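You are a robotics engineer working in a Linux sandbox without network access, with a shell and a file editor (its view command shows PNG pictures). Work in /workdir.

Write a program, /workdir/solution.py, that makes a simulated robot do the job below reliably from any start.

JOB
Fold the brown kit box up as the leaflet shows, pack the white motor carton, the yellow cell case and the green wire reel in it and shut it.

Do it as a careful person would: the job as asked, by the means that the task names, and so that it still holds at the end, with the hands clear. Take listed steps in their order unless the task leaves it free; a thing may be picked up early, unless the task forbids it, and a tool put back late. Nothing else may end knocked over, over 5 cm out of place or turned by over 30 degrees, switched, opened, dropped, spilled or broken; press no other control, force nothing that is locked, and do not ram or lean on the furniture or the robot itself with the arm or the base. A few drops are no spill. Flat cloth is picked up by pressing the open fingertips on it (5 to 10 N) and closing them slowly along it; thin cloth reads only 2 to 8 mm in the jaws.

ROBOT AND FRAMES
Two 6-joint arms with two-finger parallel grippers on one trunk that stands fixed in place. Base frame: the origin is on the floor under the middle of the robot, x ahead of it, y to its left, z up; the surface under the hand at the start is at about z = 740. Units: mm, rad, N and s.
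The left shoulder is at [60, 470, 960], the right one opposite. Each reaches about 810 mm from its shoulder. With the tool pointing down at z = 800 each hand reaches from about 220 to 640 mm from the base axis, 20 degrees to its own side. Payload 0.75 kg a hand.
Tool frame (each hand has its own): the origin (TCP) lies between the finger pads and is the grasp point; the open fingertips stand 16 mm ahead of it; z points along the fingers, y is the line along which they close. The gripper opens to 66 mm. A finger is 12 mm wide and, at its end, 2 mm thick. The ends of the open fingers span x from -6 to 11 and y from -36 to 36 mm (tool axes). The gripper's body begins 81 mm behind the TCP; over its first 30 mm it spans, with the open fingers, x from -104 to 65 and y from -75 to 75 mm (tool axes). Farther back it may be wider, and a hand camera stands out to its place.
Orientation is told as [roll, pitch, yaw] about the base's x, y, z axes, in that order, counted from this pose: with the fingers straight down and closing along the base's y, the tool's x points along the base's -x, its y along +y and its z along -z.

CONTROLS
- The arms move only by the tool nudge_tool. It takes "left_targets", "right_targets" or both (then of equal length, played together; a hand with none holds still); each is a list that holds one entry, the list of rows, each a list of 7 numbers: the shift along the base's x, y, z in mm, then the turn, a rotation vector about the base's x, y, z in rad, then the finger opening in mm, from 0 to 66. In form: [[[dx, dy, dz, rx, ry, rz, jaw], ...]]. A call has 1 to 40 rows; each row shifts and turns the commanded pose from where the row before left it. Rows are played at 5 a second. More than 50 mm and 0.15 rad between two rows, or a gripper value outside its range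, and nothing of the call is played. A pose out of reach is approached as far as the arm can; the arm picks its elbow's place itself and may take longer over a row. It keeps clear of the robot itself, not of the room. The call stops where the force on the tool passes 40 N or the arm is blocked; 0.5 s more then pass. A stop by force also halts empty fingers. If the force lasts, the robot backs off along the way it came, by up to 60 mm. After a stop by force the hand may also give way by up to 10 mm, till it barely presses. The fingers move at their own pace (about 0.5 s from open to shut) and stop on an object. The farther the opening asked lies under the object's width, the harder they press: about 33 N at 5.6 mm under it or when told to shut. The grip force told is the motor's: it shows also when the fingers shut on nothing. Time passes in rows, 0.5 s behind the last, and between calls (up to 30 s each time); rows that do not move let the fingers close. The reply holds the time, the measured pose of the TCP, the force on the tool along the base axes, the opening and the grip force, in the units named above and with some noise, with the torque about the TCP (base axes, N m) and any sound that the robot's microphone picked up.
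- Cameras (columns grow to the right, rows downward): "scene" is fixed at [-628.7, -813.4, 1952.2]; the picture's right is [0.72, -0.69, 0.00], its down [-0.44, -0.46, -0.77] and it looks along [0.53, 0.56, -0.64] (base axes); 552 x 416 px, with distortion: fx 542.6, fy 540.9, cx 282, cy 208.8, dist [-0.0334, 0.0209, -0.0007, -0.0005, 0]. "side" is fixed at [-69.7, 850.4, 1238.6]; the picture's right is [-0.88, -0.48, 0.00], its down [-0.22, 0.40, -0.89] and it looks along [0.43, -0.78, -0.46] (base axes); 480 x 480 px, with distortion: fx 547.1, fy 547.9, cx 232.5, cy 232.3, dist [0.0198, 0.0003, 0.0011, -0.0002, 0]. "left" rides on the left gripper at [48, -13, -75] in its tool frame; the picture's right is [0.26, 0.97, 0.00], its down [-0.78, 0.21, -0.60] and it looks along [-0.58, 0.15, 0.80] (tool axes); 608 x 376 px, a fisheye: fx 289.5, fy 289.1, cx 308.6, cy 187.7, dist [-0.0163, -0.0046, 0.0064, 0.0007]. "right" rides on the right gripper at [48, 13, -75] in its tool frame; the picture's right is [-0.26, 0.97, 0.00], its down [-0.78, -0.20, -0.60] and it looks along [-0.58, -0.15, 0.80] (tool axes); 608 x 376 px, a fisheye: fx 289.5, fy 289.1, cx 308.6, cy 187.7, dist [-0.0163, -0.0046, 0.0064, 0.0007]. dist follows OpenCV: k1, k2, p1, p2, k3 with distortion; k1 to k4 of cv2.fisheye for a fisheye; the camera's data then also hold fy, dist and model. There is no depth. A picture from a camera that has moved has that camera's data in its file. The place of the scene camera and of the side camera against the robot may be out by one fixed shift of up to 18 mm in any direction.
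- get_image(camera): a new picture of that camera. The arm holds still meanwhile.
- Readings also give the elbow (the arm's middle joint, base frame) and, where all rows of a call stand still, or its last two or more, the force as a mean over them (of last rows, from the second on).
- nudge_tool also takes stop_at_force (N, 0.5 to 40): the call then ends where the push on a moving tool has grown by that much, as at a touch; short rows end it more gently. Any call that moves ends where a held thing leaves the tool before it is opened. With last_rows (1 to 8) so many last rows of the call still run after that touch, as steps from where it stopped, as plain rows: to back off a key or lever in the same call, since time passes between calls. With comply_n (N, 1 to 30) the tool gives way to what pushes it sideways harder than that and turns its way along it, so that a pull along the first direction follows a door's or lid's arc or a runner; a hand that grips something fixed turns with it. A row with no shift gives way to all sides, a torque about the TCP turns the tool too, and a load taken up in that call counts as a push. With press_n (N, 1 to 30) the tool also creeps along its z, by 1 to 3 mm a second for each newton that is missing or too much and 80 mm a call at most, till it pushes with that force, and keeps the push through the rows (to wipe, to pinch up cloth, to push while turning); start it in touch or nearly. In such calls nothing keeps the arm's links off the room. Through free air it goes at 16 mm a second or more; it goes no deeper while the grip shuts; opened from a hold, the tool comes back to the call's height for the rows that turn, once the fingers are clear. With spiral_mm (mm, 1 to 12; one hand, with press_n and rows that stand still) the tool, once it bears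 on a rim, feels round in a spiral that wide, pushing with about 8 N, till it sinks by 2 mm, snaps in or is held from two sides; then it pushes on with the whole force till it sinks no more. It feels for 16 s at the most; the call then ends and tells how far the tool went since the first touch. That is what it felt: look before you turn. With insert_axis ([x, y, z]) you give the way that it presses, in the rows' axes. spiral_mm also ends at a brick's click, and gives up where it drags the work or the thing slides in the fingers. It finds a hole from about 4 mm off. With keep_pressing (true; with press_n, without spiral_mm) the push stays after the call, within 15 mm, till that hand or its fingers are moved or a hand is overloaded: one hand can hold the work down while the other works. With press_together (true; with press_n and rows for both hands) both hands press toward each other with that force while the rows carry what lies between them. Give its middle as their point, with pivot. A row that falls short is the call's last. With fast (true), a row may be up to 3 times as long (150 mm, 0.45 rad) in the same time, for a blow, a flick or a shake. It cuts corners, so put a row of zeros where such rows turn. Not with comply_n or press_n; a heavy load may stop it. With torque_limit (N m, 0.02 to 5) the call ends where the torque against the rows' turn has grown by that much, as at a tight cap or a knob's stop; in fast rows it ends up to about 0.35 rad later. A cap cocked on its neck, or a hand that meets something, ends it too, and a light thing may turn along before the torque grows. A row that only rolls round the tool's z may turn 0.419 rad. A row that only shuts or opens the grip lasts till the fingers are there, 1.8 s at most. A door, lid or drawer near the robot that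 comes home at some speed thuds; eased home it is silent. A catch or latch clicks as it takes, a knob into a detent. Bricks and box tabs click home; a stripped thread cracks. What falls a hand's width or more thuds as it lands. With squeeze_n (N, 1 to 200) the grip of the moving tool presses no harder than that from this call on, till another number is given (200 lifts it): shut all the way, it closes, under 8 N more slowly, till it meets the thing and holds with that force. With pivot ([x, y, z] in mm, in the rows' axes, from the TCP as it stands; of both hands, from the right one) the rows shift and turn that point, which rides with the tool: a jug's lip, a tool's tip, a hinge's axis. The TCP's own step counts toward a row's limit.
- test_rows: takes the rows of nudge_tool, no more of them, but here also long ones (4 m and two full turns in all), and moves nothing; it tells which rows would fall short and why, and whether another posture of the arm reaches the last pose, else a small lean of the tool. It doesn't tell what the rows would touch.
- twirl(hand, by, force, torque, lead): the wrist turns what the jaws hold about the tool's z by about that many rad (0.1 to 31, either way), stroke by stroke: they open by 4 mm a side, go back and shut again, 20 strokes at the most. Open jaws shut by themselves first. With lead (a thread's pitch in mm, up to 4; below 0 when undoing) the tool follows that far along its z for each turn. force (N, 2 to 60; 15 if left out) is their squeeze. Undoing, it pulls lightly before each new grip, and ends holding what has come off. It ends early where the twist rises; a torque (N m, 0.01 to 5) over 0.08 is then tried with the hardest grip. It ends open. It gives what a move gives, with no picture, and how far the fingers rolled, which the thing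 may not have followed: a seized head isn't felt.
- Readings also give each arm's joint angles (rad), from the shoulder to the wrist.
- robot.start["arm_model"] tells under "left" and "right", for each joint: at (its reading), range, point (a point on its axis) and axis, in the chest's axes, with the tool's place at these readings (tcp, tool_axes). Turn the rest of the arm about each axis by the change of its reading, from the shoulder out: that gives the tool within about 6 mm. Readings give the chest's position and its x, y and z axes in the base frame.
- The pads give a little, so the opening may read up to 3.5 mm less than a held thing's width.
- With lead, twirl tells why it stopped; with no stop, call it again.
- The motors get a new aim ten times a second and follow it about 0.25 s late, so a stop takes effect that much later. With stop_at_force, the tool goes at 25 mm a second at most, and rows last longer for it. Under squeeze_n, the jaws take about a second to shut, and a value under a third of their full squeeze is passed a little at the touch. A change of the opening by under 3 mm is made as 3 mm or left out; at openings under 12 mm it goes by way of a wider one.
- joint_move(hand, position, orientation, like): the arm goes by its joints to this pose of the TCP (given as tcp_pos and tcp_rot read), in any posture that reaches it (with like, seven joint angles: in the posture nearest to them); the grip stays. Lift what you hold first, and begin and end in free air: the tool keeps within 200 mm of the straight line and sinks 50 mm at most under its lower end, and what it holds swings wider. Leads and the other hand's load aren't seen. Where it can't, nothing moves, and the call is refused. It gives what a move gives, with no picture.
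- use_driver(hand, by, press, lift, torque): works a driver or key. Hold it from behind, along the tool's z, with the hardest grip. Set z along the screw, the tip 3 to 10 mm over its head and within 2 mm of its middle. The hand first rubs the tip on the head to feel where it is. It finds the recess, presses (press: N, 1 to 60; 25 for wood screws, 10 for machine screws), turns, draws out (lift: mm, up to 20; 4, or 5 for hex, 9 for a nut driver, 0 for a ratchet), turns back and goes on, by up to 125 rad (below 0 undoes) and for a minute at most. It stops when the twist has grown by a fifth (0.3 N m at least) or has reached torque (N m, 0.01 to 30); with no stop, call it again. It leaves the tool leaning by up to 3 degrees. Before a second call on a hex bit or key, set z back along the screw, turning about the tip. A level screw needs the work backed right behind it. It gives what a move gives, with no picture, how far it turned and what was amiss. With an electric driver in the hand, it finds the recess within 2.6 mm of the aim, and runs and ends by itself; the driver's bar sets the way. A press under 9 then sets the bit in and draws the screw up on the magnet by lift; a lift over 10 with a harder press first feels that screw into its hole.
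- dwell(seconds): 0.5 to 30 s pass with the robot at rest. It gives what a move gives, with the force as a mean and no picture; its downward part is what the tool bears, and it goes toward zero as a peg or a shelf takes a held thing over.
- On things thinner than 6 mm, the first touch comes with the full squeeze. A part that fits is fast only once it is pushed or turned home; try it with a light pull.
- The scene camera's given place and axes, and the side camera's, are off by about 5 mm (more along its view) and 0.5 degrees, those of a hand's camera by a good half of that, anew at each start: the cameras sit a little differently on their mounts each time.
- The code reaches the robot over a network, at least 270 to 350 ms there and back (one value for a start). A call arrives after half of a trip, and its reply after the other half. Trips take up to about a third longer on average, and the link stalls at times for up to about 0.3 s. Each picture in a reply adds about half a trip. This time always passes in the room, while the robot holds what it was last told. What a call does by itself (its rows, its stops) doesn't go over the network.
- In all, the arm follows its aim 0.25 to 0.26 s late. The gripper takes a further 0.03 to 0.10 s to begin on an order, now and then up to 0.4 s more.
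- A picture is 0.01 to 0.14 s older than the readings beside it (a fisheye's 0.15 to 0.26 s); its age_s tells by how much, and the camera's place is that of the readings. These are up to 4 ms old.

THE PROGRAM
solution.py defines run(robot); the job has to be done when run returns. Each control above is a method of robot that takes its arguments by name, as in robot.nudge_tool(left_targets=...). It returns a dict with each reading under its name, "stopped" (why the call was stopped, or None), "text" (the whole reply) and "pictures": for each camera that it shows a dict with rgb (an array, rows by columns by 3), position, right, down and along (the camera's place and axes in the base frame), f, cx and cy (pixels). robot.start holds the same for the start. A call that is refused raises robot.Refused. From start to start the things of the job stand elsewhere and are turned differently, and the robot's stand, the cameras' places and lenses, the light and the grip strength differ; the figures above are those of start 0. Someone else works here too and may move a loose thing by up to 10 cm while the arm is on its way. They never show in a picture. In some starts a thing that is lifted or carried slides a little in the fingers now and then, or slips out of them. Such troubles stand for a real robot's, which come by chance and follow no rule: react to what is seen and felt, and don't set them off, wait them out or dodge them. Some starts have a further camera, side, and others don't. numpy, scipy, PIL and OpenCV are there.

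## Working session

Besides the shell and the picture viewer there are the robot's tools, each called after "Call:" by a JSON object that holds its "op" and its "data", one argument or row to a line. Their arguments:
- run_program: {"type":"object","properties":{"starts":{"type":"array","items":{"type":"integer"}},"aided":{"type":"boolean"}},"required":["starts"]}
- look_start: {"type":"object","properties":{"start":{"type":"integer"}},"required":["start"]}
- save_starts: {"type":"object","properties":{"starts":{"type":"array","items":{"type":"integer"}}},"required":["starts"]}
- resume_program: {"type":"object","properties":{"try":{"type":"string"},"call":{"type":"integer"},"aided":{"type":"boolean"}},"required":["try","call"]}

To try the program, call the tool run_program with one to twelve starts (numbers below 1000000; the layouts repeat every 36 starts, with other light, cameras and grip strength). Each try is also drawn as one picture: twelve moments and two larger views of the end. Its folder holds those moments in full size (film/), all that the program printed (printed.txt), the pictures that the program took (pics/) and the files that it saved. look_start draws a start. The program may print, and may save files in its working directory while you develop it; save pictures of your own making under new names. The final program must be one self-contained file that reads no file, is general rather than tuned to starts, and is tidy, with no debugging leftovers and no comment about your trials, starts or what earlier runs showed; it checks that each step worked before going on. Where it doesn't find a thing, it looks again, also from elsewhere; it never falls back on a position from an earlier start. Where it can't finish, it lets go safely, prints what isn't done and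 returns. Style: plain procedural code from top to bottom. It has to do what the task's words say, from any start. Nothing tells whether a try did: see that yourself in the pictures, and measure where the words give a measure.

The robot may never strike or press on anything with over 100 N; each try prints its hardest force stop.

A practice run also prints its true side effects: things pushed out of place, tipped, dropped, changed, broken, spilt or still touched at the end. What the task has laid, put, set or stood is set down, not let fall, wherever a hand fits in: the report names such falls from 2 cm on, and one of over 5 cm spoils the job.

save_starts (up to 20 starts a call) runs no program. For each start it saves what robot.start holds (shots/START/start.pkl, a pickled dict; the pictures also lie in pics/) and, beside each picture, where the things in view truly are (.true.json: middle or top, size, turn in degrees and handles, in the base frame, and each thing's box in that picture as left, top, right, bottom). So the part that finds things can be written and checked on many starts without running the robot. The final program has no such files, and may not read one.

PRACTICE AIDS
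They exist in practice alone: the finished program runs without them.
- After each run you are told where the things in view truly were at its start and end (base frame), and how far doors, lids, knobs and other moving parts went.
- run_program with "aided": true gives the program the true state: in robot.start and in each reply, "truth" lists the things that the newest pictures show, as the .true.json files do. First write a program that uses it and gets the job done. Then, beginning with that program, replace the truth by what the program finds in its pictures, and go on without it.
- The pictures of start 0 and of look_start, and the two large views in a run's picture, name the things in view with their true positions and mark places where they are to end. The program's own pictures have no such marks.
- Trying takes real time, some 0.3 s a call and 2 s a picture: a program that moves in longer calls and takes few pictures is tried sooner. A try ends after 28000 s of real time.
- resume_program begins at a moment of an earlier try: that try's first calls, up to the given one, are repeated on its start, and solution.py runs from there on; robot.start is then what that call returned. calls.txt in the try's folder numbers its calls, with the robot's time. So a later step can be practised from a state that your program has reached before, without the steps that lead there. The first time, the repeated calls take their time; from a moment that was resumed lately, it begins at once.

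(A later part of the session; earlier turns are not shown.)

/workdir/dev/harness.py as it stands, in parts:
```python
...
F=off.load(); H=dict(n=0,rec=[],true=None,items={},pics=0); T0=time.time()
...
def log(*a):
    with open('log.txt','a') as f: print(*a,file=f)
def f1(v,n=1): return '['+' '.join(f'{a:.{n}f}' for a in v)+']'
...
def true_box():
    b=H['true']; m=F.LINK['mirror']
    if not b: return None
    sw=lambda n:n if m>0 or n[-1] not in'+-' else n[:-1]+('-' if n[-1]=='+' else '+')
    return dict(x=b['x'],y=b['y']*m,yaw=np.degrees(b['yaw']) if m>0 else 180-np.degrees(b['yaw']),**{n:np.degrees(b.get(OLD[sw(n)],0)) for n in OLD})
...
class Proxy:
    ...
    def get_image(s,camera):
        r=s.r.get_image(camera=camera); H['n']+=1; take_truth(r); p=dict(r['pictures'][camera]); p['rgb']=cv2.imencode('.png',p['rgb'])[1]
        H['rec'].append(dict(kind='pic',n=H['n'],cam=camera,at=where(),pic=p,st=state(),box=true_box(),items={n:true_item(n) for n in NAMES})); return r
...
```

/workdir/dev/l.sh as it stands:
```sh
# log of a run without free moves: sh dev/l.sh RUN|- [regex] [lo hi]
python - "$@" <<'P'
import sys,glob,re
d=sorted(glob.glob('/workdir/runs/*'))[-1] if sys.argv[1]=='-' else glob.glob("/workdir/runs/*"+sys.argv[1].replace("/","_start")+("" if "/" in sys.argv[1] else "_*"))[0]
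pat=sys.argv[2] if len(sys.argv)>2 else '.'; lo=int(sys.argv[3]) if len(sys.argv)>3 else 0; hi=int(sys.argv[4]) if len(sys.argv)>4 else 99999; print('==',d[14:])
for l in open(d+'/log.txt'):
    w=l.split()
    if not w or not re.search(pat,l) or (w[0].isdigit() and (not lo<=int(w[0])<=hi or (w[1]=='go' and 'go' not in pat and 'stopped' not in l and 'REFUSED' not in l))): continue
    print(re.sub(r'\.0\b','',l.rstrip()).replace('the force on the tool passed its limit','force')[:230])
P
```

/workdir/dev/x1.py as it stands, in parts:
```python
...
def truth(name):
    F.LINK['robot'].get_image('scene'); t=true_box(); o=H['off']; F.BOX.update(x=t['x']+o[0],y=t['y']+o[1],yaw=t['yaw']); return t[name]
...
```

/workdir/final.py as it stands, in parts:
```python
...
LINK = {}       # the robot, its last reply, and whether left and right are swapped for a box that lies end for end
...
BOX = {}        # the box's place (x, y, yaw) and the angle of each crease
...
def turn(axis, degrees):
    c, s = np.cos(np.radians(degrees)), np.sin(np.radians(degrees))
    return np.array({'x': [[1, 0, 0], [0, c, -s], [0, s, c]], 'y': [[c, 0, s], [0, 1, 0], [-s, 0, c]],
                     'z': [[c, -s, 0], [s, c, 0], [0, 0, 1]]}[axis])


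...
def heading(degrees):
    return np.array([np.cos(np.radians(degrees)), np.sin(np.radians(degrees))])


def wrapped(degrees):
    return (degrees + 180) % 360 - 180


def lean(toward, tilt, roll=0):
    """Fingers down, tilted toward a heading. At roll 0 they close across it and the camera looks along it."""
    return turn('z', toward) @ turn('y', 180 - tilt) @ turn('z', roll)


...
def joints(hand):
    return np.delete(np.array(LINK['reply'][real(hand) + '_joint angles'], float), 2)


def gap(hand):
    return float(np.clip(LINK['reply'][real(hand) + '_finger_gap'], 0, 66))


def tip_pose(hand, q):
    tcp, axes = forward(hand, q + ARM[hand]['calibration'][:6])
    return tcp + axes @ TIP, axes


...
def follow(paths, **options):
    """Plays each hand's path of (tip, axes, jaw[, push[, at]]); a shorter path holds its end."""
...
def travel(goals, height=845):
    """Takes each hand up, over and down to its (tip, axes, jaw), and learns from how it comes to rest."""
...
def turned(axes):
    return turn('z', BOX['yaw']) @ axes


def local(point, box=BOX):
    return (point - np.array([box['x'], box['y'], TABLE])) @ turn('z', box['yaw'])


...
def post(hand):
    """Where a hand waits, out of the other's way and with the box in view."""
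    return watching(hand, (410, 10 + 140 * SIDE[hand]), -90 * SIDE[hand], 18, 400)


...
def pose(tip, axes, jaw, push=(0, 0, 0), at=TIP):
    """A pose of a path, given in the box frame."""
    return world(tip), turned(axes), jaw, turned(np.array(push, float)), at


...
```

```bash
cd /workdir; cat >> dev/x1.py <<'E'
PAIRS={'side':(('side+','right',-90,(86.5,0),0,49),('side-','left',90,(-86.5,0),180,49)),
       'wing':(('wing+','left',90,(82,215),0,40.5),('wing-','right',-90,(-82,225),180,40.5)),
       'ends':(('flap','right',180,(0,313.5),90,40.2),('inner','left',180,(0,-147.4),-90,45.6))}
def crack(kind,N=11,leans=(20,20),r0=6,inner=1.5,stops=(8,12,16,22,35),step=1.5,g=60,maxroll=15,down=2):
    ats={}; tp={}; names=[p[0] for p in PAIRS[kind]]
    for (name,hand,toward,crease,outward,length),leanby in zip(PAIRS[kind],leans):
      def make(hand=hand,toward=toward,crease=crease,outward=outward,length=length,leanby=leanby):
        frame,origin=F.turn('z',outward),np.r_[crease,1.5]; corner=5*np.sin(np.radians(leanby))
        def at(angle,N=0,clear=0,dz=0,down=0):
            c,s=F.heading(angle); roll=np.clip(np.degrees(np.arcsin((inner+(6.3-inner)*max(0,1-angle/5)-length*s)/g)),-maxroll,r0)
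            rolled=frame@F.turn('y',roll); axes=rolled@frame.T@F.lean(toward,leanby); half=rolled@[g/2,0,0]
            x,z=length*c+1.5*s+clear,length*s-1.5*c+dz+corner
            return F.pose(origin+frame@[x,0,z]-half,axes,g,frame@[-N,0,-down],F.TIP+axes.T@half)
        def tips():
            tip,a=F.tip_pose(hand,F.joints(hand)); a=a[:,1]@F.turned(frame); a=a*np.sign(a[0]); c=(F.local(tip)-origin+[0,0,1.5])@frame; o=c+a*F.gap(hand)/2; i=c-a*F.gap(hand)/2
            return f'({o[0]:.0f},{o[1]:.0f},{o[2]-corner:.1f};{i[2]-corner:.0f})'
        ats[hand]=at; tp[hand]=tips
      make()
    s=[]; box=dict(F.BOX)
    def both(keys,**k): F.follow({h:[ats[h](*key) for key in keys] for h in ats},**k); s.append(''.join(t() for t in tp.values()))
    def look(): F.LINK['robot'].get_image('scene'); t=true_box(); s[-1]+=' '+'/'.join(f'{t[n]:.1f}' for n in names)+f" z{H['T']['brown kit box']['centre'][2]:.0f}"; return min(t[n] for n in names)
    for h in ats: F.travel({h:ats[h](0,0,8,22)})
    both([(0,0,8,z) for z in (14,8,3)]+[(0,0,c,-2,down) for c in (5,3,1.5,0)]+[(0,n*N,0,-2,down) for n in (.2,.4,.6,.8,1,1)],squeeze_n=200)
    last=0; force=lambda a: np.interp(a,[18,35],[N,5]); pre=[(0,N,0,z) for z in (-2,-1,0)]
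    for top in stops:
        both(pre+[(a,force(a)) for a in np.r_[last+1:top:step,top]]); pre=[]; last=top
        if look()<1: break
    both([(last,n,c) for c,n in ((0,force(last)/2),(2,0),(6,0))]+[(last,0,16,4),(last,0,16,20)]); s[-1]='rest'; look(); truth(names[0])
    log('TRIAL',kind,f'N{N} lean{leans}:',' | '.join(s),f1(F.wrapped(np.array([F.BOX[k]-box[k] for k in('x','y','yaw')])),0)); return min(true_box()[n] for n in names)
E
sed -i 's/\[:230\]/[:int(__import__("os").environ.get("W",230))]/' dev/l.sh
cat > solution.py <<'E'
import sys; sys.path.insert(0,'/workdir/dev')
import harness, x1
from harness import F,log
def go():
    for kind,leans in (('side',(20,20)),('wing',(34,20)),('ends',(3,3))):
        for N in (8,11,14):
            if x1.crack(kind,N,leans)>3: break
        F.travel({h:F.post(h) for h in F.SIDE})
def run(robot): harness.go(robot,'truth',('067',85),go)
E
```

```text
(no output)
```

Call:
{"op": "resume_program", "data": {
  "try": "067_start14",
  "call": 85,
  "aided": true
}}

```text
start 14: the program ran to its end; ended at 415 s after 113 calls; force stops 0; side effects: none; picture: runs/074_start14/film.png
truly, at the start (base frame, mm): brown kit box middle [398.0, -18.0, 741.0], turned 173.0 degrees; white motor carton middle [512.0, 276.0, 755.0], turned -154.0 degrees; brown kit box inside top [398.0, -20.0, 743.0], turned 173.0 degrees; yellow cell case middle [334.0, -409.0, 751.0], turned -22.0 degrees; green wire reel middle [361.0, 366.0, 754.0], turned 20.0 degrees; brown kit box back wall middle [385.0, -133.0, 741.0], turned to -0.0 degrees (shut 90.0, open 0.0); brown kit box right back ear middle [274.0, -120.0, 741.0], turned to 0.0 degrees (shut 90.0, open 0.0); brown kit box right front ear middle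 [301.0, 111.0, 741.0], turned to -0.0 degrees (shut 90.0, open 0.0); brown kit box inner wall middle [418.0, 153.0, 741.0], turned to 0.0 degrees (shut 90.0, open 0.0); brown kit box wall top middle [415.0, 125.0, 741.0], turned to -0.0 degrees (shut 90.0, open 0.0); brown kit box front wall middle [411.0, 98.0, 741.0], turned to -0.0 degrees (shut 90.0, open 0.0); brown kit box lid middle [372.0, -244.0, 741.0], turned to 0.0 degrees (shut 90.0, open 0.0); brown kit box right lid wing middle [271.0, -235.0, 741.0], turned to 0.0 degrees (shut 90.0, open 0.0); brown kit box right side middle [288.0, -5.0, 741.0], turned to 0.0 degrees (shut 90.0, open 0.0); brown kit box left back ear middle [495.0, -146.0, 741.0], turned to 0.0 degrees (shut 90.0, open 0.0); brown kit box left lid wing middle [472.0, -259.0, 741.0], turned to 0.0 degrees (shut 90.0, open 0.0)
truly, at the end (base frame, mm): brown kit box middle [403.0, 73.0, 742.0], turned 176.0 degrees; white motor carton middle [519.0, 404.0, 755.0], turned -179.0 degrees; brown kit box inside top [403.0, 71.0, 743.0], turned 176.0 degrees; yellow cell case middle [310.0, -429.0, 751.0], turned -1.0 degrees; green wire reel middle [368.0, 402.0, 754.0], turned 35.0 degrees; brown kit box lid flap middle [380.0, -258.0, 750.0], turned to 25.8 degrees (shut 90.0, open 0.0); brown kit box inner wall middle [415.0, 244.0, 742.0], turned to 0.5 degrees (shut 90.0, open 0.0); brown kit box wall top middle [413.0, 216.0, 741.0], turned to 0.3 degrees (shut 90.0, open 0.0); brown kit box front wall middle [411.0, 189.0, 742.0], turned to -0.4 degrees (shut 90.0, open 0.0); brown kit box lid middle [387.0, -154.0, 741.0], turned to 0.1 degrees (shut 90.0, open 0.0); brown kit box left lid wing middle [488.0, -164.0, 744.0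], turned to 6.1 degrees (shut 90.0, open 0.0); brown kit box right front ear middle [301.0, 197.0, 745.0], turned to -0.0 degrees (shut 90.0, open 0.0); brown kit box left front ear middle [522.0, 182.0, 745.0], turned to -0.1 degrees (shut 90.0, open 0.0); brown kit box right lid wing middle [286.0, -150.0, 743.0], turned to 3.4 degrees (shut 90.0, open 0.0); brown kit box back wall middle [395.0, -43.0, 742.0], turned to 0.0 degrees (shut 90.0, open 0.0); brown kit box left back ear middle [505.0, -51.0, 745.0], turned to 1.0 degrees (shut 90.0, open 0.0)
truly, parts that move: brown kit box back wall turns from 90 (shut) to 0 (open) degrees: -0 at the start, -0.2 to 0.2 on the way, 0 at the end; brown kit box right back ear turns from 90 (shut) to 0 (open) degrees: 0 at the start, 0 to 0.1 on the way, -0 at the end; brown kit box right front ear turns from 90 (shut) to 0 (open) degrees: -0 at the start, -0 to 0.1 on the way, -0 at the end; brown kit box inner wall turns from 90 (shut) to 0 (open) degrees: 0 at the start, 0 to 11.2 on the way, 0.5 at the end; brown kit box wall top turns from 90 (shut) to 0 (open) degrees: -0 at the start, -0 to 11.5 on the way, 0.3 at the end; brown kit box front wall turns from 90 (shut) to 0 (open) degrees: -0 at the start, -0.4 to 7 on the way, -0.4 at the end; brown kit box lid turns from 90 (shut) to 0 (open) degrees: 0 at the start, -0.2 to 1.3 on the way, 0.1 at the end; brown kit box right lid wing turns from 90 (shut) to 0 (open) degrees: 0 at the start, 0 to 18.1 on the way, 3.4 at the end
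```

```bash
cd /workdir; W=500 sh dev/l.sh - 'TRIAL|TROUBLE|Error|wall'
```

```text
== 074_start14
TRIAL side N8 lean(20, 20): (46,-1,0.9;8)(51,1,0.5;7) | (45,0,7.6;3)(50,-1,7.5;2) 8.4/9.3 z741 | (45,-0,10.9;3)(49,-1,11.6;3) 12.4/13.6 z741 | (21,7,16.2;6)(35,-12,14.1;3) 0/0.1 z741 | rest 0.1/0.1 z741 [-7 -6 0]
TRIAL side N11 lean(20, 20): (45,-1,1.2;9)(52,1,-1;5) | (46,-1,7.5;3)(50,-1,10.1;5) 9.4/8.8 z743 | (44,-1,12.1;4)(49,-1,13.4;5) 13.1/13 z742 | (44,0,14;3)(49,-0,16.4;4) 17.1/17.5 z742 | (42,-0,20.1;5)(46,-1,21.5;5) 23/22.6 z743 | (43,0,26.7;11)(43,1,31.2;15) 26/22.6 z750 | rest 8.6/7.7 z742 [-4 0 0]
TRIAL wing N8 lean(34, 20): (39,-1,-1.5;6)(44,-0,-0;6) | (38,-0,7.1;4)(42,-0,7.5;3) 7.9/11.2 z743 | (23,-5,10.5;5)(36,5,9.7;3) -0/1.1 z742 | rest -0/1.1 z742 [6 5 0]
TRIAL wing N11 lean(34, 20): (39,-0,-0.8;7)(43,-0,0.3;7) | (38,-1,5;2)(42,-1,9.8;6) 10.2/9.8 z743 | (37,-1,8.3;2)(42,-1,11.3;4) 13.5/14.6 z742 | (0,-12,14.9;7)(25,10,11.6;3) 0.3/1.2 z742 | rest 0.3/1.2 z742 [-6 7 -2]
TRIAL wing N14 lean(34, 20): (37,-2,-1.6;6)(45,-1,-0.7;6) | (37,-3,4.8;1)(43,1,7.4;3) 9.3/11.6 z742 | (36,-3,7.4;1)(42,1,9.8;3) 13.2/15.8 z742 | (35,-3,10;1)(42,2,14.2;4) 18.1/20.7 z741 | (-2,-13,19.3;8)(25,11,15.5;3) 3.4/6.1 z742 | (16,-5,26.9;12)(24,6,17.6;3) 3.4/6.1 z741 | rest 3.4/6.1 z741 [-10 11 -0]
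TRIAL ends N8 lean(3, 3): (38,4,1.1;8)(48,-3,0.1;7) | (41,0,5.5;2)(44,2,6.7;3) 8/3.9 z741 | (41,1,8.9;2)(44,2,10;3) 12/5.7 z741 | (40,1,11.7;3)(44,2,12.7;2) 0.4/0.3 z742 | rest 0.4/0.3 z742 [-2 -13 -0]
TRIAL ends N11 lean(3, 3): (40,1,0.2;8)(46,-3,0.9;8) | (41,-2,6.1;3)(44,2,6.6;2) 8.3/3.8 z741 | (41,-2,8.7;3)(44,2,10.2;3) 12.2/5.8 z741 | (40,-1,11.9;3)(43,2,13.6;3) 16.6/7.8 z741 | (39,-1,15.9;3)(41,2,18;3) 22.9/10.4 z741 | (37,-1,23.1;7)(39,1,27.7;12) 26.3/10.2 z741 | rest 9.3/0.3 z742 [2 -5 -0]
TRIAL ends N14 lean(3, 3): (37,2,0.8;8)(48,-2,0.6;8) | (40,-0,6.7;3)(45,3,6.6;3) 17.4/3.9 z741 | (40,-1,9.6;3)(44,2,10.1;3) 22.3/6.1 z741 | (38,-0,12.6;3)(43,2,12.9;3) 26.8/7.8 z741 | (37,-1,16.7;3)(42,2,18.4;3) 33.7/11.2 z741 | (31,1,28.3;13)(36,0,28.9;14) 54.9/9.5 z741 | rest 25.8/0.5 z742 [2 -2 -0]
wall 97 t 414.6
```

```bash
cd /workdir; cat >> dev/x1.py <<'E'
def crack2(kind,N=9,S=10,R=10,leans=(20,20),r0=6,stops=(-8,-14,-22),step=1.5,down=2,insets=(15,15),keep=4):
    ats={}; tp={}; names=[p[0] for p in PAIRS[kind]]
    for (name,hand,toward,crease,outward,length),leanby,inset in zip(PAIRS[kind],leans,insets):
      def make(hand=hand,toward=toward,crease=crease,outward=outward,length=length,leanby=leanby,inset=inset):
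        frame,origin=F.turn('z',outward),np.r_[crease,1.5]; corner=5*np.sin(np.radians(leanby)); g=length+inset
        def at(roll,N=0,clear=0,dz=0,down=0,shut=0):
            """inner tip inset inside the crease; the lower tip rests on its ground"""
            rolled=frame@F.turn('y',roll); axes=rolled@frame.T@F.lean(toward,leanby); half=rolled@[g/2,0,0]
            zi=max(1.5,g*np.sin(np.radians(roll))-1.5)
            return F.pose(origin+frame@[clear-inset,0,zi+dz+corner]+half,axes,g-shut*max(4,inset-keep) if shut>0 else g-shut,frame@[-N,0,-down],F.TIP+axes.T@half*np.clip(roll/2-.5,-1,1))
        def tips():
            tip,a=F.tip_pose(hand,F.joints(hand)); a=a[:,1]@F.turned(frame); a=a*np.sign(a[0]); c=(F.local(tip)-origin+[0,0,1.5])@frame; o=c+a*F.gap(hand)/2; i=c-a*F.gap(hand)/2
            return f'({o[0]:.0f},{o[1]:.0f},{o[2]-corner:.1f};{i[2]-corner:.0f} g{F.gap(hand)-length:.0f})'
        ats[hand]=at; tp[hand]=tips
      make()
    s=[]; box=dict(F.BOX)
    def both(keys,**k): F.follow({h:[ats[h](*key) for key in keys] for h in ats},**k); s.append(''.join(t() for t in tp.values()))
    def look(): F.LINK['robot'].get_image('scene'); t=true_box(); s[-1]+=' '+'/'.join(f'{t[n]:.1f}' for n in names)+(f"+{t['top']:.0f}" if kind=='ends' else '')+f" z{H['T']['brown kit box']['centre'][2]:.0f}"; return min(t[n] for n in names)
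    for h in ats: F.travel({h:ats[h](r0,0,8,22)})
    both([(r0,0,8,z) for z in (14,8,3)]+[(r0,0,c,-2,down) for c in (5,3,1.5,0)]+[(r0,n*N,0,-2,down) for n in (.2,.4,.6,.8,1,1)],squeeze_n=200)
    both([(r,N,0,z,d) for r,z,d in ((4.5,-2,2),(3,-1,2),(1.5,0,2),(0,0,3),(-1,0,R/2),(-2,0,R))]+[(-2,N,0,0,R,1)]*4,squeeze_n=S); look(); last=-2
    for top in stops:
        both([(r,N,0,0,R,1) for r in np.r_[last-step:top:-step,top]]); last=top
        if look()<1: break
    both([(r,N*k,0,0,R*k,1) for r,k in zip(np.linspace(last,last/3,5)[1:],(.8,.5,.2,0))]+[(last/3,0,c,z,0,-3) for c,z in ((0,1),(3,3),(8,8),(10,22))]); s[-1]='rest'; look(); truth(names[0])
    log('TRIAL',kind,f'N{N} S{S} R{R} lean{leans}:',' | '.join(s),f1(F.wrapped(np.array([F.BOX[k]-box[k] for k in('x','y','yaw')])),0)); return min(true_box()[n] for n in names)
E
cat > solution.py <<'E'
import sys; sys.path.insert(0,'/workdir/dev')
import harness, x1
from harness import F,log
def go():
    for kind,leans,insets in (('side',(25,25),(14,14)),('wing',(34,25),(15,15)),('ends',(3,3),(15,4))):
        for N,S in ((8,8),(9,11),(12,13)):
            if x1.crack2(kind,N,S,10,leans,insets=insets)>5: break
        F.travel({h:F.post(h) for h in F.SIDE})
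def run(robot): harness.go(robot,'truth',('067',85),go)
E
```

```text
(no output)
```

Call:
{"op": "resume_program", "data": {
  "try": "067_start14",
  "call": 85,
  "aided": true
}}

```text
start 14: the program ran to its end; ended at 326 s after 48 calls; force stops 0; side effects: kit box lid is still touched; kit box right dust is still touched; kit box left dust is still touched; picture: runs/075_start14/film.png
truly, at the start (base frame, mm): brown kit box middle [398.0, -18.0, 741.0], turned 173.0 degrees; white motor carton middle [512.0, 276.0, 755.0], turned -154.0 degrees; brown kit box inside top [398.0, -20.0, 743.0], turned 173.0 degrees; yellow cell case middle [334.0, -409.0, 751.0], turned -22.0 degrees; green wire reel middle [361.0, 366.0, 754.0], turned 20.0 degrees; brown kit box back wall middle [385.0, -133.0, 741.0], turned to -0.0 degrees (shut 90.0, open 0.0); brown kit box right back ear middle [274.0, -120.0, 741.0], turned to 0.0 degrees (shut 90.0, open 0.0); brown kit box right front ear middle [301.0, 111.0, 741.0], turned to -0.0 degrees (shut 90.0, open 0.0); brown kit box inner wall middle [418.0, 153.0, 741.0], turned to 0.0 degrees (shut 90.0, open 0.0); brown kit box wall top middle [415.0, 125.0, 741.0], turned to -0.0 degrees (shut 90.0, open 0.0); brown kit box front wall middle [411.0, 98.0, 741.0], turned to -0.0 degrees (shut 90.0, open 0.0); brown kit box lid middle [372.0, -244.0, 741.0], turned to 0.0 degrees (shut 90.0, open 0.0); brown kit box right lid wing middle [271.0, -235.0, 741.0], turned to 0.0 degrees (shut 90.0, open 0.0); brown kit box right side middle [288.0, -5.0, 741.0], turned to 0.0 degrees (shut 90.0, open 0.0); brown kit box left back ear middle [495.0, -146.0, 741.0], turned to 0.0 degrees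 (shut 90.0, open 0.0); brown kit box left lid wing middle [472.0, -259.0, 741.0], turned to 0.0 degrees (shut 90.0, open 0.0)
truly, at the end (base frame, mm): brown kit box middle [430.0, 78.0, 742.0], turned 179.0 degrees; white motor carton middle [519.0, 404.0, 755.0], turned -179.0 degrees; brown kit box inside top [430.0, 76.0, 743.0], turned 179.0 degrees; yellow cell case middle [310.0, -429.0, 751.0], turned -1.0 degrees; green wire reel middle [368.0, 402.0, 754.0], turned 35.0 degrees; brown kit box left lid wing middle [523.0, -155.0, 749.0], turned to 23.0 degrees (shut 90.0, open 0.0); brown kit box right lid wing middle [325.0, -150.0, 751.0], turned to 30.2 degrees (shut 90.0, open 0.0); brown kit box lid middle [424.0, -149.0, 741.0], turned to 0.1 degrees (shut 90.0, open 0.0); brown kit box right back ear middle [316.0, -35.0, 747.0], turned to 0.1 degrees (shut 90.0, open 0.0); brown kit box left back ear middle [537.0, -41.0, 747.0], turned to 0.0 degrees (shut 90.0, open 0.0); brown kit box back wall middle [427.0, -38.0, 741.0], turned to -0.1 degrees (shut 90.0, open 0.0); brown kit box lid flap middle [421.0, -256.0, 741.0], turned to 0.2 degrees (shut 90.0, open 0.0); box leaflet middle [707.0, -140.0, 873.0], turned -93.0 degrees; brown kit box right side middle [319.0, 81.0, 747.0], turned to 12.3 degrees (shut 90.0, open 0.0); brown kit box left side middle [540.0, 75.0, 747.0], turned to 13.0 degrees (shut 90.0, open 0.0); brown kit box right front ear middle [322.0, 198.0, 747.0], turned to 0.1 degrees (shut 90.0, open 0.0)
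truly, parts that move: brown kit box back wall turns from 90 (shut) to 0 (open) degrees: -0 at the start, -0.1 to 0.1 on the way, -0.1 at the end; brown kit box right back ear turns from 90 (shut) to 0 (open) degrees: 0 at the start, 0 to 0.1 on the way, 0.1 at the end; brown kit box right front ear turns from 90 (shut) to 0 (open) degrees: -0 at the start, -0 to 0.1 on the way, 0.1 at the end; brown kit box inner wall turns from 90 (shut) to 0 (open) degrees: 0 at the start, 0 to 0 on the way, -0 at the end; brown kit box wall top turns from 90 (shut) to 0 (open) degrees: -0 at the start, -0 to -0 on the way, -0 at the end; brown kit box front wall turns from 90 (shut) to 0 (open) degrees: -0 at the start, -0 to 0.1 on the way, 0.1 at the end; brown kit box lid turns from 90 (shut) to 0 (open) degrees: 0 at the start, -0.1 to 0.1 on the way, 0.1 at the end; brown kit box right lid wing turns from 90 (shut) to 0 (open) degrees: 0 at the start, 0 to 30.2 on the way, 30.2 at the end
trouble the left hand cannot reach the place
```

```bash
cd /workdir; W=500 sh dev/l.sh - 'TRIAL|TROUBLE|Error|wall'
```

```text
== 075_start14
TRIAL side N8 S8 R10 lean(25, 25): (46,-1,0.8;9 g17)(50,1,-0.8;6 g17) | (47,-0,4.9;3 g16)(50,-0,5.3;2 g16) 5.2/6.1 z741 | (46,0,10.5;2 g16)(48,1,10.1;1 g16) 12.3/13.4 z741 | (31,4,14.3;3 g4)(38,-2,15;2 g6) 0.1/1 z741 | rest 0.1/1 z741 [1 -1 0]
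TRIAL side N9 S11 R10 lean(25, 25): (48,-1,1.4;9 g17)(50,1,-0.9;6 g16) | (47,-1,4.6;3 g16)(50,1,4.9;3 g16) 4.8/6.1 z741 | (46,-1,12.3;4 g16)(48,2,10.6;2 g16) 13/13.8 z741 | (43,-0,17.4;3 g15)(46,2,18.1;3 g15) 20.2/22.3 z741 | (40,0,24.7;3 g11)(42,2,23.4;2 g12) 30/31.3 z741 | rest 12.3/13.1 z741 [0 0 0]
TRIAL wing N8 S8 R10 lean(34, 25): (39,-1,-2.2;4 g18)(45,-0,0.8;6 g18) | (38,-2,2.3;0 g16)(42,-1,3.9;2 g18) 6.8/7 z742 | (38,-2,7.5;-0 g16)(41,-2,9.7;2 g17) 14.6/14.7 z742 | (34,-2,13;0 g15)(27,1,12.3;2 g2) 22.2/0.2 z741 | rest 7.4/0.2 z742 [5 2 1]
TROUBLE the left hand cannot reach the place
wall 57 t 325.3
```

```bash
cd /workdir; cat dev/dry.py dev/coll.py dev/ed.py; cat src/p7_pack.py
```

```text
"""kinematic dry run of the folding and packing steps with a perfect look: python dev/dry.py [dx dy dyaw]"""
import sys,os; sys.path.insert(0,'/workdir/dev')
import numpy as np, off, cam, mock, coll
F=off.load(); os.makedirs('/tmp/mock',exist_ok=True); os.chdir('/tmp/mock')
d=[float(a) for a in sys.argv[1:4]] or [0,0,0]; s=int(sys.argv[4]) if len(sys.argv)>4 else 14
st=cam.start(s); T=cam.truth(s); m=mock.Mock(st,[]); import traceback,builtins
def pr(*a): f=[x for x in traceback.extract_stack() if x.filename.endswith('final.py') and x.name not in('follow','travel','lift')]; builtins.print(f[-1].name,f[-1].lineno,*a[2:])
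mock.print=pr
F.LINK.update(robot=m,reply=st,heard=''); F.take_over(1)
def gap(h):
    n=[x.name for x in traceback.extract_stack()]
    if 'held' in n: return sys._getframe(1).f_locals['least']+9
    if 'check_hold' in n: return sys._getframe(1).f_locals['width']
    return 3 if 'fold_ear' in n else 9
F.gap=gap; F.take_picture=lambda h:None; F.fit_box=lambda v,b,*a:(b,0,100,100); look0=F.look
def look(*c):
    if F.BOX['front']>40: F.BOX.update(front=90,top=90,inner=90)
    if F.lies_at(F.WORK,1,1) or F.lies_at(F.TRAY,1,1):
        for k,v in zip(('x','y','yaw'),d): F.BOX[k]+=v
    F.travel({h:F.post(h) for h in F.SIDE})
F.look=look; F.find_item=lambda v,n,*a:(F.ITEM[n],2)
b=T['brown kit box']; F.BOX.update(dict.fromkeys(list(F.PANELS)[1:],0.),x=b['centre'][0],y=b['centre'][1],yaw=b['yaw'])
for n,k in {'wire reel':'green wire reel','motor carton':'white motor carton','cell case':'yellow cell case'}.items(): F.ITEM[n]=np.r_[T[k]['centre'][:2],T[k]['yaw']]
F.LINK['seen']=dict(F.BOX); F.look(); F.place_blank(); F.fold_tray(); F.crease_lid(); F.pack(); F.shut(); print('ok',m.n,'calls',round(m.t))
from boxm import *
def _box(lo,hi,ds=12):
    g=[np.linspace(a,b,max(2,int((b-a)/ds)+2)) for a,b in zip(lo,hi)]; P=np.stack(np.meshgrid(*g,indexing='ij'),-1).reshape(-1,3)
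    return P[((P==lo)|(P==hi)).any(1)]
def _finger():
    out=[]
    for z in list(np.arange(16,-20,-3.))+list(np.arange(-20,-80,-6.)):
        x0=np.interp(-z,[-16,55,62,80],[-2,-31,-24,-24]); x1=np.interp(-z,[-16,25,45,58,64,80],[8,19,26,26,18,18]); y0=np.interp(-z,[-16,5,70],[0,0,6]); y1=np.interp(-z,[-16,30,45,80],[2,23,27,28])
        for x in np.linspace(x0,x1,4): out+=[(x,y0,z),(x,y1,z)]
        out+=[(x0,(y0+y1)/2,z),(x1,(y0+y1)/2,z)]
    return np.array(out)
FING=_finger()
BODY={'rail':_box([-42,-77,-108],[-5,77,-74]),'body':_box([-42,-22,-140],[26,22,-81]),'d405':np.r_[_box([-106,-24,-140],[-62,24,-88]),_box([-120,-24,-140],[-100,24,-110])],'wrist':_box([-35,-35,-225],[35,35,-140],20)}
def parts(h,p,R,jaw):
    """p: TCP"""
    d=dict(BODY); d['eye']=_box([24,13*SGN[h]-12,-97],[64,13*SGN[h]+12,-73]); d['f+']=FING+[0,jaw/2,0]; d['f-']=FING*[1,-1,1]-[0,jaw/2,0]
    return {k:v@R.T+p for k,v in d.items()}
from scipy.spatial import cKDTree
def handgap(a,b):
    A=np.concatenate(list(a.values())); na=np.concatenate([[k]*len(v) for k,v in a.items()]); B=np.concatenate(list(b.values())); nb=np.concatenate([[k]*len(v) for k,v in b.items()])
    d,j=cKDTree(B).query(A); i=d.argmin(); return d[i],na[i],nb[j[i]]
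import glob
def sub(old,new,count=1):
    hits=[f for f in sorted(glob.glob('/workdir/src/p*.py')) if old in open(f).read()]
    assert len(hits)==1,(len(hits),old[:70]); s=open(hits[0]).read(); assert count==0 or s.count(old)==count,(s.count(old),old[:70]); open(hits[0],'w').write(s.replace(old,new))
def func(name,new):
    import re
    for f in sorted(glob.glob('/workdir/src/p*.py')):
        s=open(f).read(); m=re.search(r'^def '+name+r'\(.*?(?=^\S|\Z)',s[:],re.S|re.M)
        if m:
            a=s.index('def '+name+'(') if s.startswith('def '+name+'(') else s.index('\ndef '+name+'(')+1; r=re.search(r'\n(?=\S)',s[a:]); b=a+r.end() if r else len(s)
            tail='\n\n\n' if r else '\n\n'
            open(f,'w').write(s[:a]+(new.strip('\n')+tail if new.strip() else '')+s[b:]); return
    raise KeyError(name)

# ---------------------------------------------------------------- the items

def spot_item(views, name):
    place, score = max((find_item(view, name) for view in views), key=lambda found: found[1])
    if score > 1.5:
        ITEM[name] = place
    return score > 1.5


def search_item(name):
    """Looks over the table for an item from one place after another."""
    for x, y, toward, tilt in ((380, 380, 0, 0), (520, 380, 0, 18), (420, 400, 50, 10), (420, 200, 0, 5), (560, 250, -30, 25)):
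        if spot_item(both_pictures({hand: (x, y * SIDE[hand]) for hand in SIDE}, toward, tilt, 360), name):
            return
    raise Trouble(f'the {name} was not found')


def grasp_plan(name, hand, place, goal, headings):
    """The hand's axes at an item and at its goal, with the least lean and twist that the arm takes at both."""
    plans = []
    for tilt in (0, 8, 16, 24, 32):
        for toward in range(-180, 180, 15) if name == 'wire reel' else (place[2], place[2] + 180):
            for roll in (0, 180):
                for final in headings:
                    ends = (np.r_[place[:2], TABLE + 9], lean(toward, tilt, roll)), (goal, lean(final, tilt, roll))
                    if all(comfortable(hand, tip + [0, 0, rise], axes) for tip, axes in ends for rise in (0, 80)):
                        twists = [inverse(hand, tip - axes @ TIP, axes)[5] for tip, axes in ends]
                        plans.append((tilt + 5 * np.abs(twists).sum(), len(plans), ends[0][1], ends[1][1]))
    if not plans:
        raise Trouble(f'the {name} is out of reach')
    return min(plans)[2:]


def carry(name, goal, headings):
    """Looks at an item from close by, takes it across its width and sets it down with the fingertips at the goal."""
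    width = ITEMS[name][1]
    hand = 'left' if ITEM[name][1] > 0 else 'right'
    for _ in range(5):
        here, (grip, final) = np.r_[ITEM[name][:2], TABLE + 9], grasp_plan(name, hand, ITEM[name], goal, headings)
        travel({hand: (*eased(hand, here + [0, 0, 70] - 30 * grip[:, 2], grip), 66), OTHER[hand]: post(OTHER[hand])})
        place, score = find_item(take_picture(hand), name, here[:2], 140)
        if score < 1.3:
            search_item(name)
            continue
        ITEM[name] = place
        if np.linalg.norm(place[:2] - here[:2]) < 15:
            break
    else:
        raise Trouble(f'the {name} was not seen from close by')
    here, (grip, final) = np.r_[ITEM[name][:2], TABLE + 9], grasp_plan(name, hand, ITEM[name], goal, headings)
    travel({hand: (here + [0, 0, 50], grip, 66)}, TABLE + 59)
    follow({hand: [(here + [0, 0, z], grip, 66) for z in (35, 20, 8, 0, 0)] + [(here, grip, 0)] * 6}, squeeze_n=25)

    def check_hold():
        if not width - 8 < gap(hand) < width + 4:
            ARM[hand]['load'] = None
            raise Trouble(f'the {name} is not in the fingers')

    check_hold()
    ARM[hand]['load'] = here, grip
    follow({hand: [(here + [0, 0, z], grip, 0) for z in (3, 8, 14, 14)]})
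    check_hold()
    travel({hand: (goal + [0, 0, 62], final, 0)}, TABLE + 74)
    check_hold()
    follow({hand: [(goal + [0, 0, z], final, 0) for z in (45, 25, 10, 3, 0)] + [(goal, final, 0, (0, 0, -3))] * 2})
    ARM[hand]['load'] = None
    follow({hand: [(goal + [0, 0, z], final, min(66, width + 9)) for z in (0, 0, 0, 12, 35, 60, 90)]}, squeeze_n=200)
    ITEM[name] = np.r_[goal[:2], np.degrees(np.arctan2(final[1, 1], final[0, 1])) + 90]


def in_the_way(place):
    """Whether an item here would meet the blank on its way to the work place, or a hand that folds it there."""
    def near(box, margin, front_margin):
        x, y, _ = local(np.r_[place[:2], TABLE], box)
        return np.hypot(max(abs(x) - 136, 0), max(y - 354, -196 - front_margin - y, 0)) < 43 + margin

    return near(WORK, 30, 25) or any(near(box, 8, 0) for box in poses_between(BOX, WORK, 20) + [BOX])


def free_spot(name, views):
    """The nearest place out of the way where the pictures show bare table."""
    def bare(spot):
        disc = table_points(spot[0] + np.arange(-56, 57, 8), spot[1] + np.arange(-56, 57, 8))
        disc = disc[np.linalg.norm(disc[..., :2] - spot, axis=-1) < 60]
        own = np.linalg.norm(disc[:, :2] - ITEM[name][:2], axis=1) < 70
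        return (own | (np.max([sample(view['brown'], project(view, disc)) for view in views], 0) > 0.5)).all()

    side = np.sign(ITEM[name][1])
    spots = [np.array([x, side * y], float) for x in range(300, 601, 15) for y in range(340, 561, 15)]
    for spot in sorted(spots, key=lambda spot: np.linalg.norm(spot - ITEM[name][:2])):
        apart = min(np.linalg.norm(spot - ITEM[other][:2]) for other in ITEMS if other != name)
        if apart > 105 and not any(in_the_way(spot + [0, dy]) for dy in (-12, 12)) and bare(spot):
            return spot
    raise Trouble(f'there is no free place for the {name}')


def clear_the_way(views):
    for name in ITEMS:
        if not spot_item(views, name):
            search_item(name)
    for name in ITEMS:
        work(f'moving the {name} aside', lambda: not in_the_way(ITEM[name]),
             lambda attempt: carry(name, np.r_[free_spot(name, views), TABLE + 9], (-30, 0, 30)))


def unpacked():
    """The items that do not lie flat on the box's bottom, clear of its walls."""
    travel({'left': watching('left', world([0, 0, 0]), 0, -6, 330)})
    view, loose = take_picture('left'), []
    for name, (length, width, _) in ITEMS.items():
        place, score = find_item(view, name, world([0, 0, 0])[:2], 110, TABLE + 3)
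        if score > 1.3:
            ITEM[name] = place
        c, s = np.abs(heading(place[2] - BOX['yaw']))
        size = np.array([width, width] if name == 'wire reel' else [length * c + width * s, length * s + width * c])
        if score <= 1.3 or (np.abs(local(np.r_[place[:2], TABLE])[:2]) + size / 2 > 76).any():
            loose.append(name)
    return loose


def pack():
    boxes = sorted(list(ITEMS)[1:], key=lambda name: -ITEM[name][1])
    slots = dict(zip(['wire reel'] + boxes, ((0, 42, 12), (32, -24, 12), (-31, -24, 12))))
    loose = list(ITEMS)
    for _ in range(8):
        try:
            carry(loose[0], world(slots[loose[0]]), (BOX['yaw'] - 90,))
        except Trouble as why:
            print(f'packing the {loose[0]}: {why}')
            let_go()
        look()
        loose = unpacked()
        if not loose:
            return travel({'left': post('left')})
    raise Trouble('not in the box: ' + ', '.join(loose))


# ---------------------------------------------------------------- shutting

def lower_lid():
    """Each hand forks a wing: one fingertip behind the lid carries it over while the other pad folds the wing in."""
    forks = np.array([[0.88, -0.12, 0.46, -20, 0, 38], [0.75, 0.05, 0.65, -28, 0, 32.5],
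                      [0.5, 0.25, 0.83, -37, 0, 22.3], [0.5, 0.25, 0.83, -34, 23.4, 13.5]])

    def fork(hand, back, lid, along, x, stage=3, squeeze=0, clear=0, behind=0):
        """The rear fingertip behind the lid; stage tells how far the fork has turned round the lid's edge."""
        s = SIDE[hand]
        wrist, across = np.array([np.interp(stage, range(4), c) for c in forks.T]).reshape(2, 3) * [s, 1, 1]
        z = -unit(wrist)
        y = -s * unit(across - z * (across @ z))
        return pose(on_lid(back, lid, along, 4 + clear) + [s * x, behind, 0] - across / 2,
                    np.column_stack([np.cross(y, z), y, z]), 43, (-s * squeeze, 0, 0))

    def both(keys):
        follow({hand: [fork(hand, *key) for key in keys] for hand in SIDE}, squeeze_n=200)

    def along(back, lid):
        return 100 - 27 * heading(back + lid - 120)[1]

    back, lid = BOX['back'] - 4, BOX['lid'] - 4
    for hand in SIDE:
        travel({hand: fork(hand, back, lid, 135, 120, 0, 0, 0, 12)}, 900)
    both(between([(back, lid, 135, 120, 0, 0, 0, 12), (back, lid, 135, 70, 0, 0, 0, 12), (46, 18, 130, 70, 0.4, 0, 0, 12),
                  (58, 23, 125, 70, 1, 0, 0, 10), (72, 28, 112, 70, 2, 0, 0, 3), (76, 30, 105, 72, 3, 0, 0, 0),
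                  (77, 31, 105, 61, 3, 2, 0, 0), (78, 32, 105, 50, 3, 4, 0, 0)], 4))
    both([(b, l, along(b, l), 50, 3, 4) for b, l in between([(78, 32), (83, 40), (87, 50), (90, 62), (91, 72)], 4)])
    BOX.update({'back': 90, 'lid': 71, 'wing+': 88, 'wing-': 88})
    both([(91, 72, along(91, 72), x, 3, 0, clear)
          for x, clear in ((52, 0), (57, 0), (63, 0), (68, 1), (70, 4), (75, 12), (85, 30), (95, 55))])


def tuck_flap():
    """With one fingertip on the lid, the other pad steers the flap in behind the front wall; then it presses shut."""
    def at(lid, outside=0, clear=0, force=0):
        _, y, z = on_lid(90, lid, 173)
        z += 4.8 + clear - (64.5 - outside) / np.tan(np.radians(lid))
        return pose([42, y + 31.5 - outside, z], lean(180, 42), 66, (0, 0, -force))

    lid = min(BOX['lid'], 73)
    travel({'left': at(lid, 22, 35)}, 900)
    follow({'left': [at(lid, *key) for key in between([(22, 35), (20, 3), (5, 3), (-3, 2)], 3)]
            + [at(angle, -3, 0, 2) for angle in (73, 73, 74, 75, 76, 77, 78, 79, 80, 80)]
            + [at(angle, outside, 0, 3) for angle, outside in ((82, 0), (84, 3), (86, 4), (88, 4), (90, 4))]
            + [at(90, 4, 0, force) for force in (5, 7, 7, 7)]})
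    BOX['lid'] = 89
    lift('left', 70)
```

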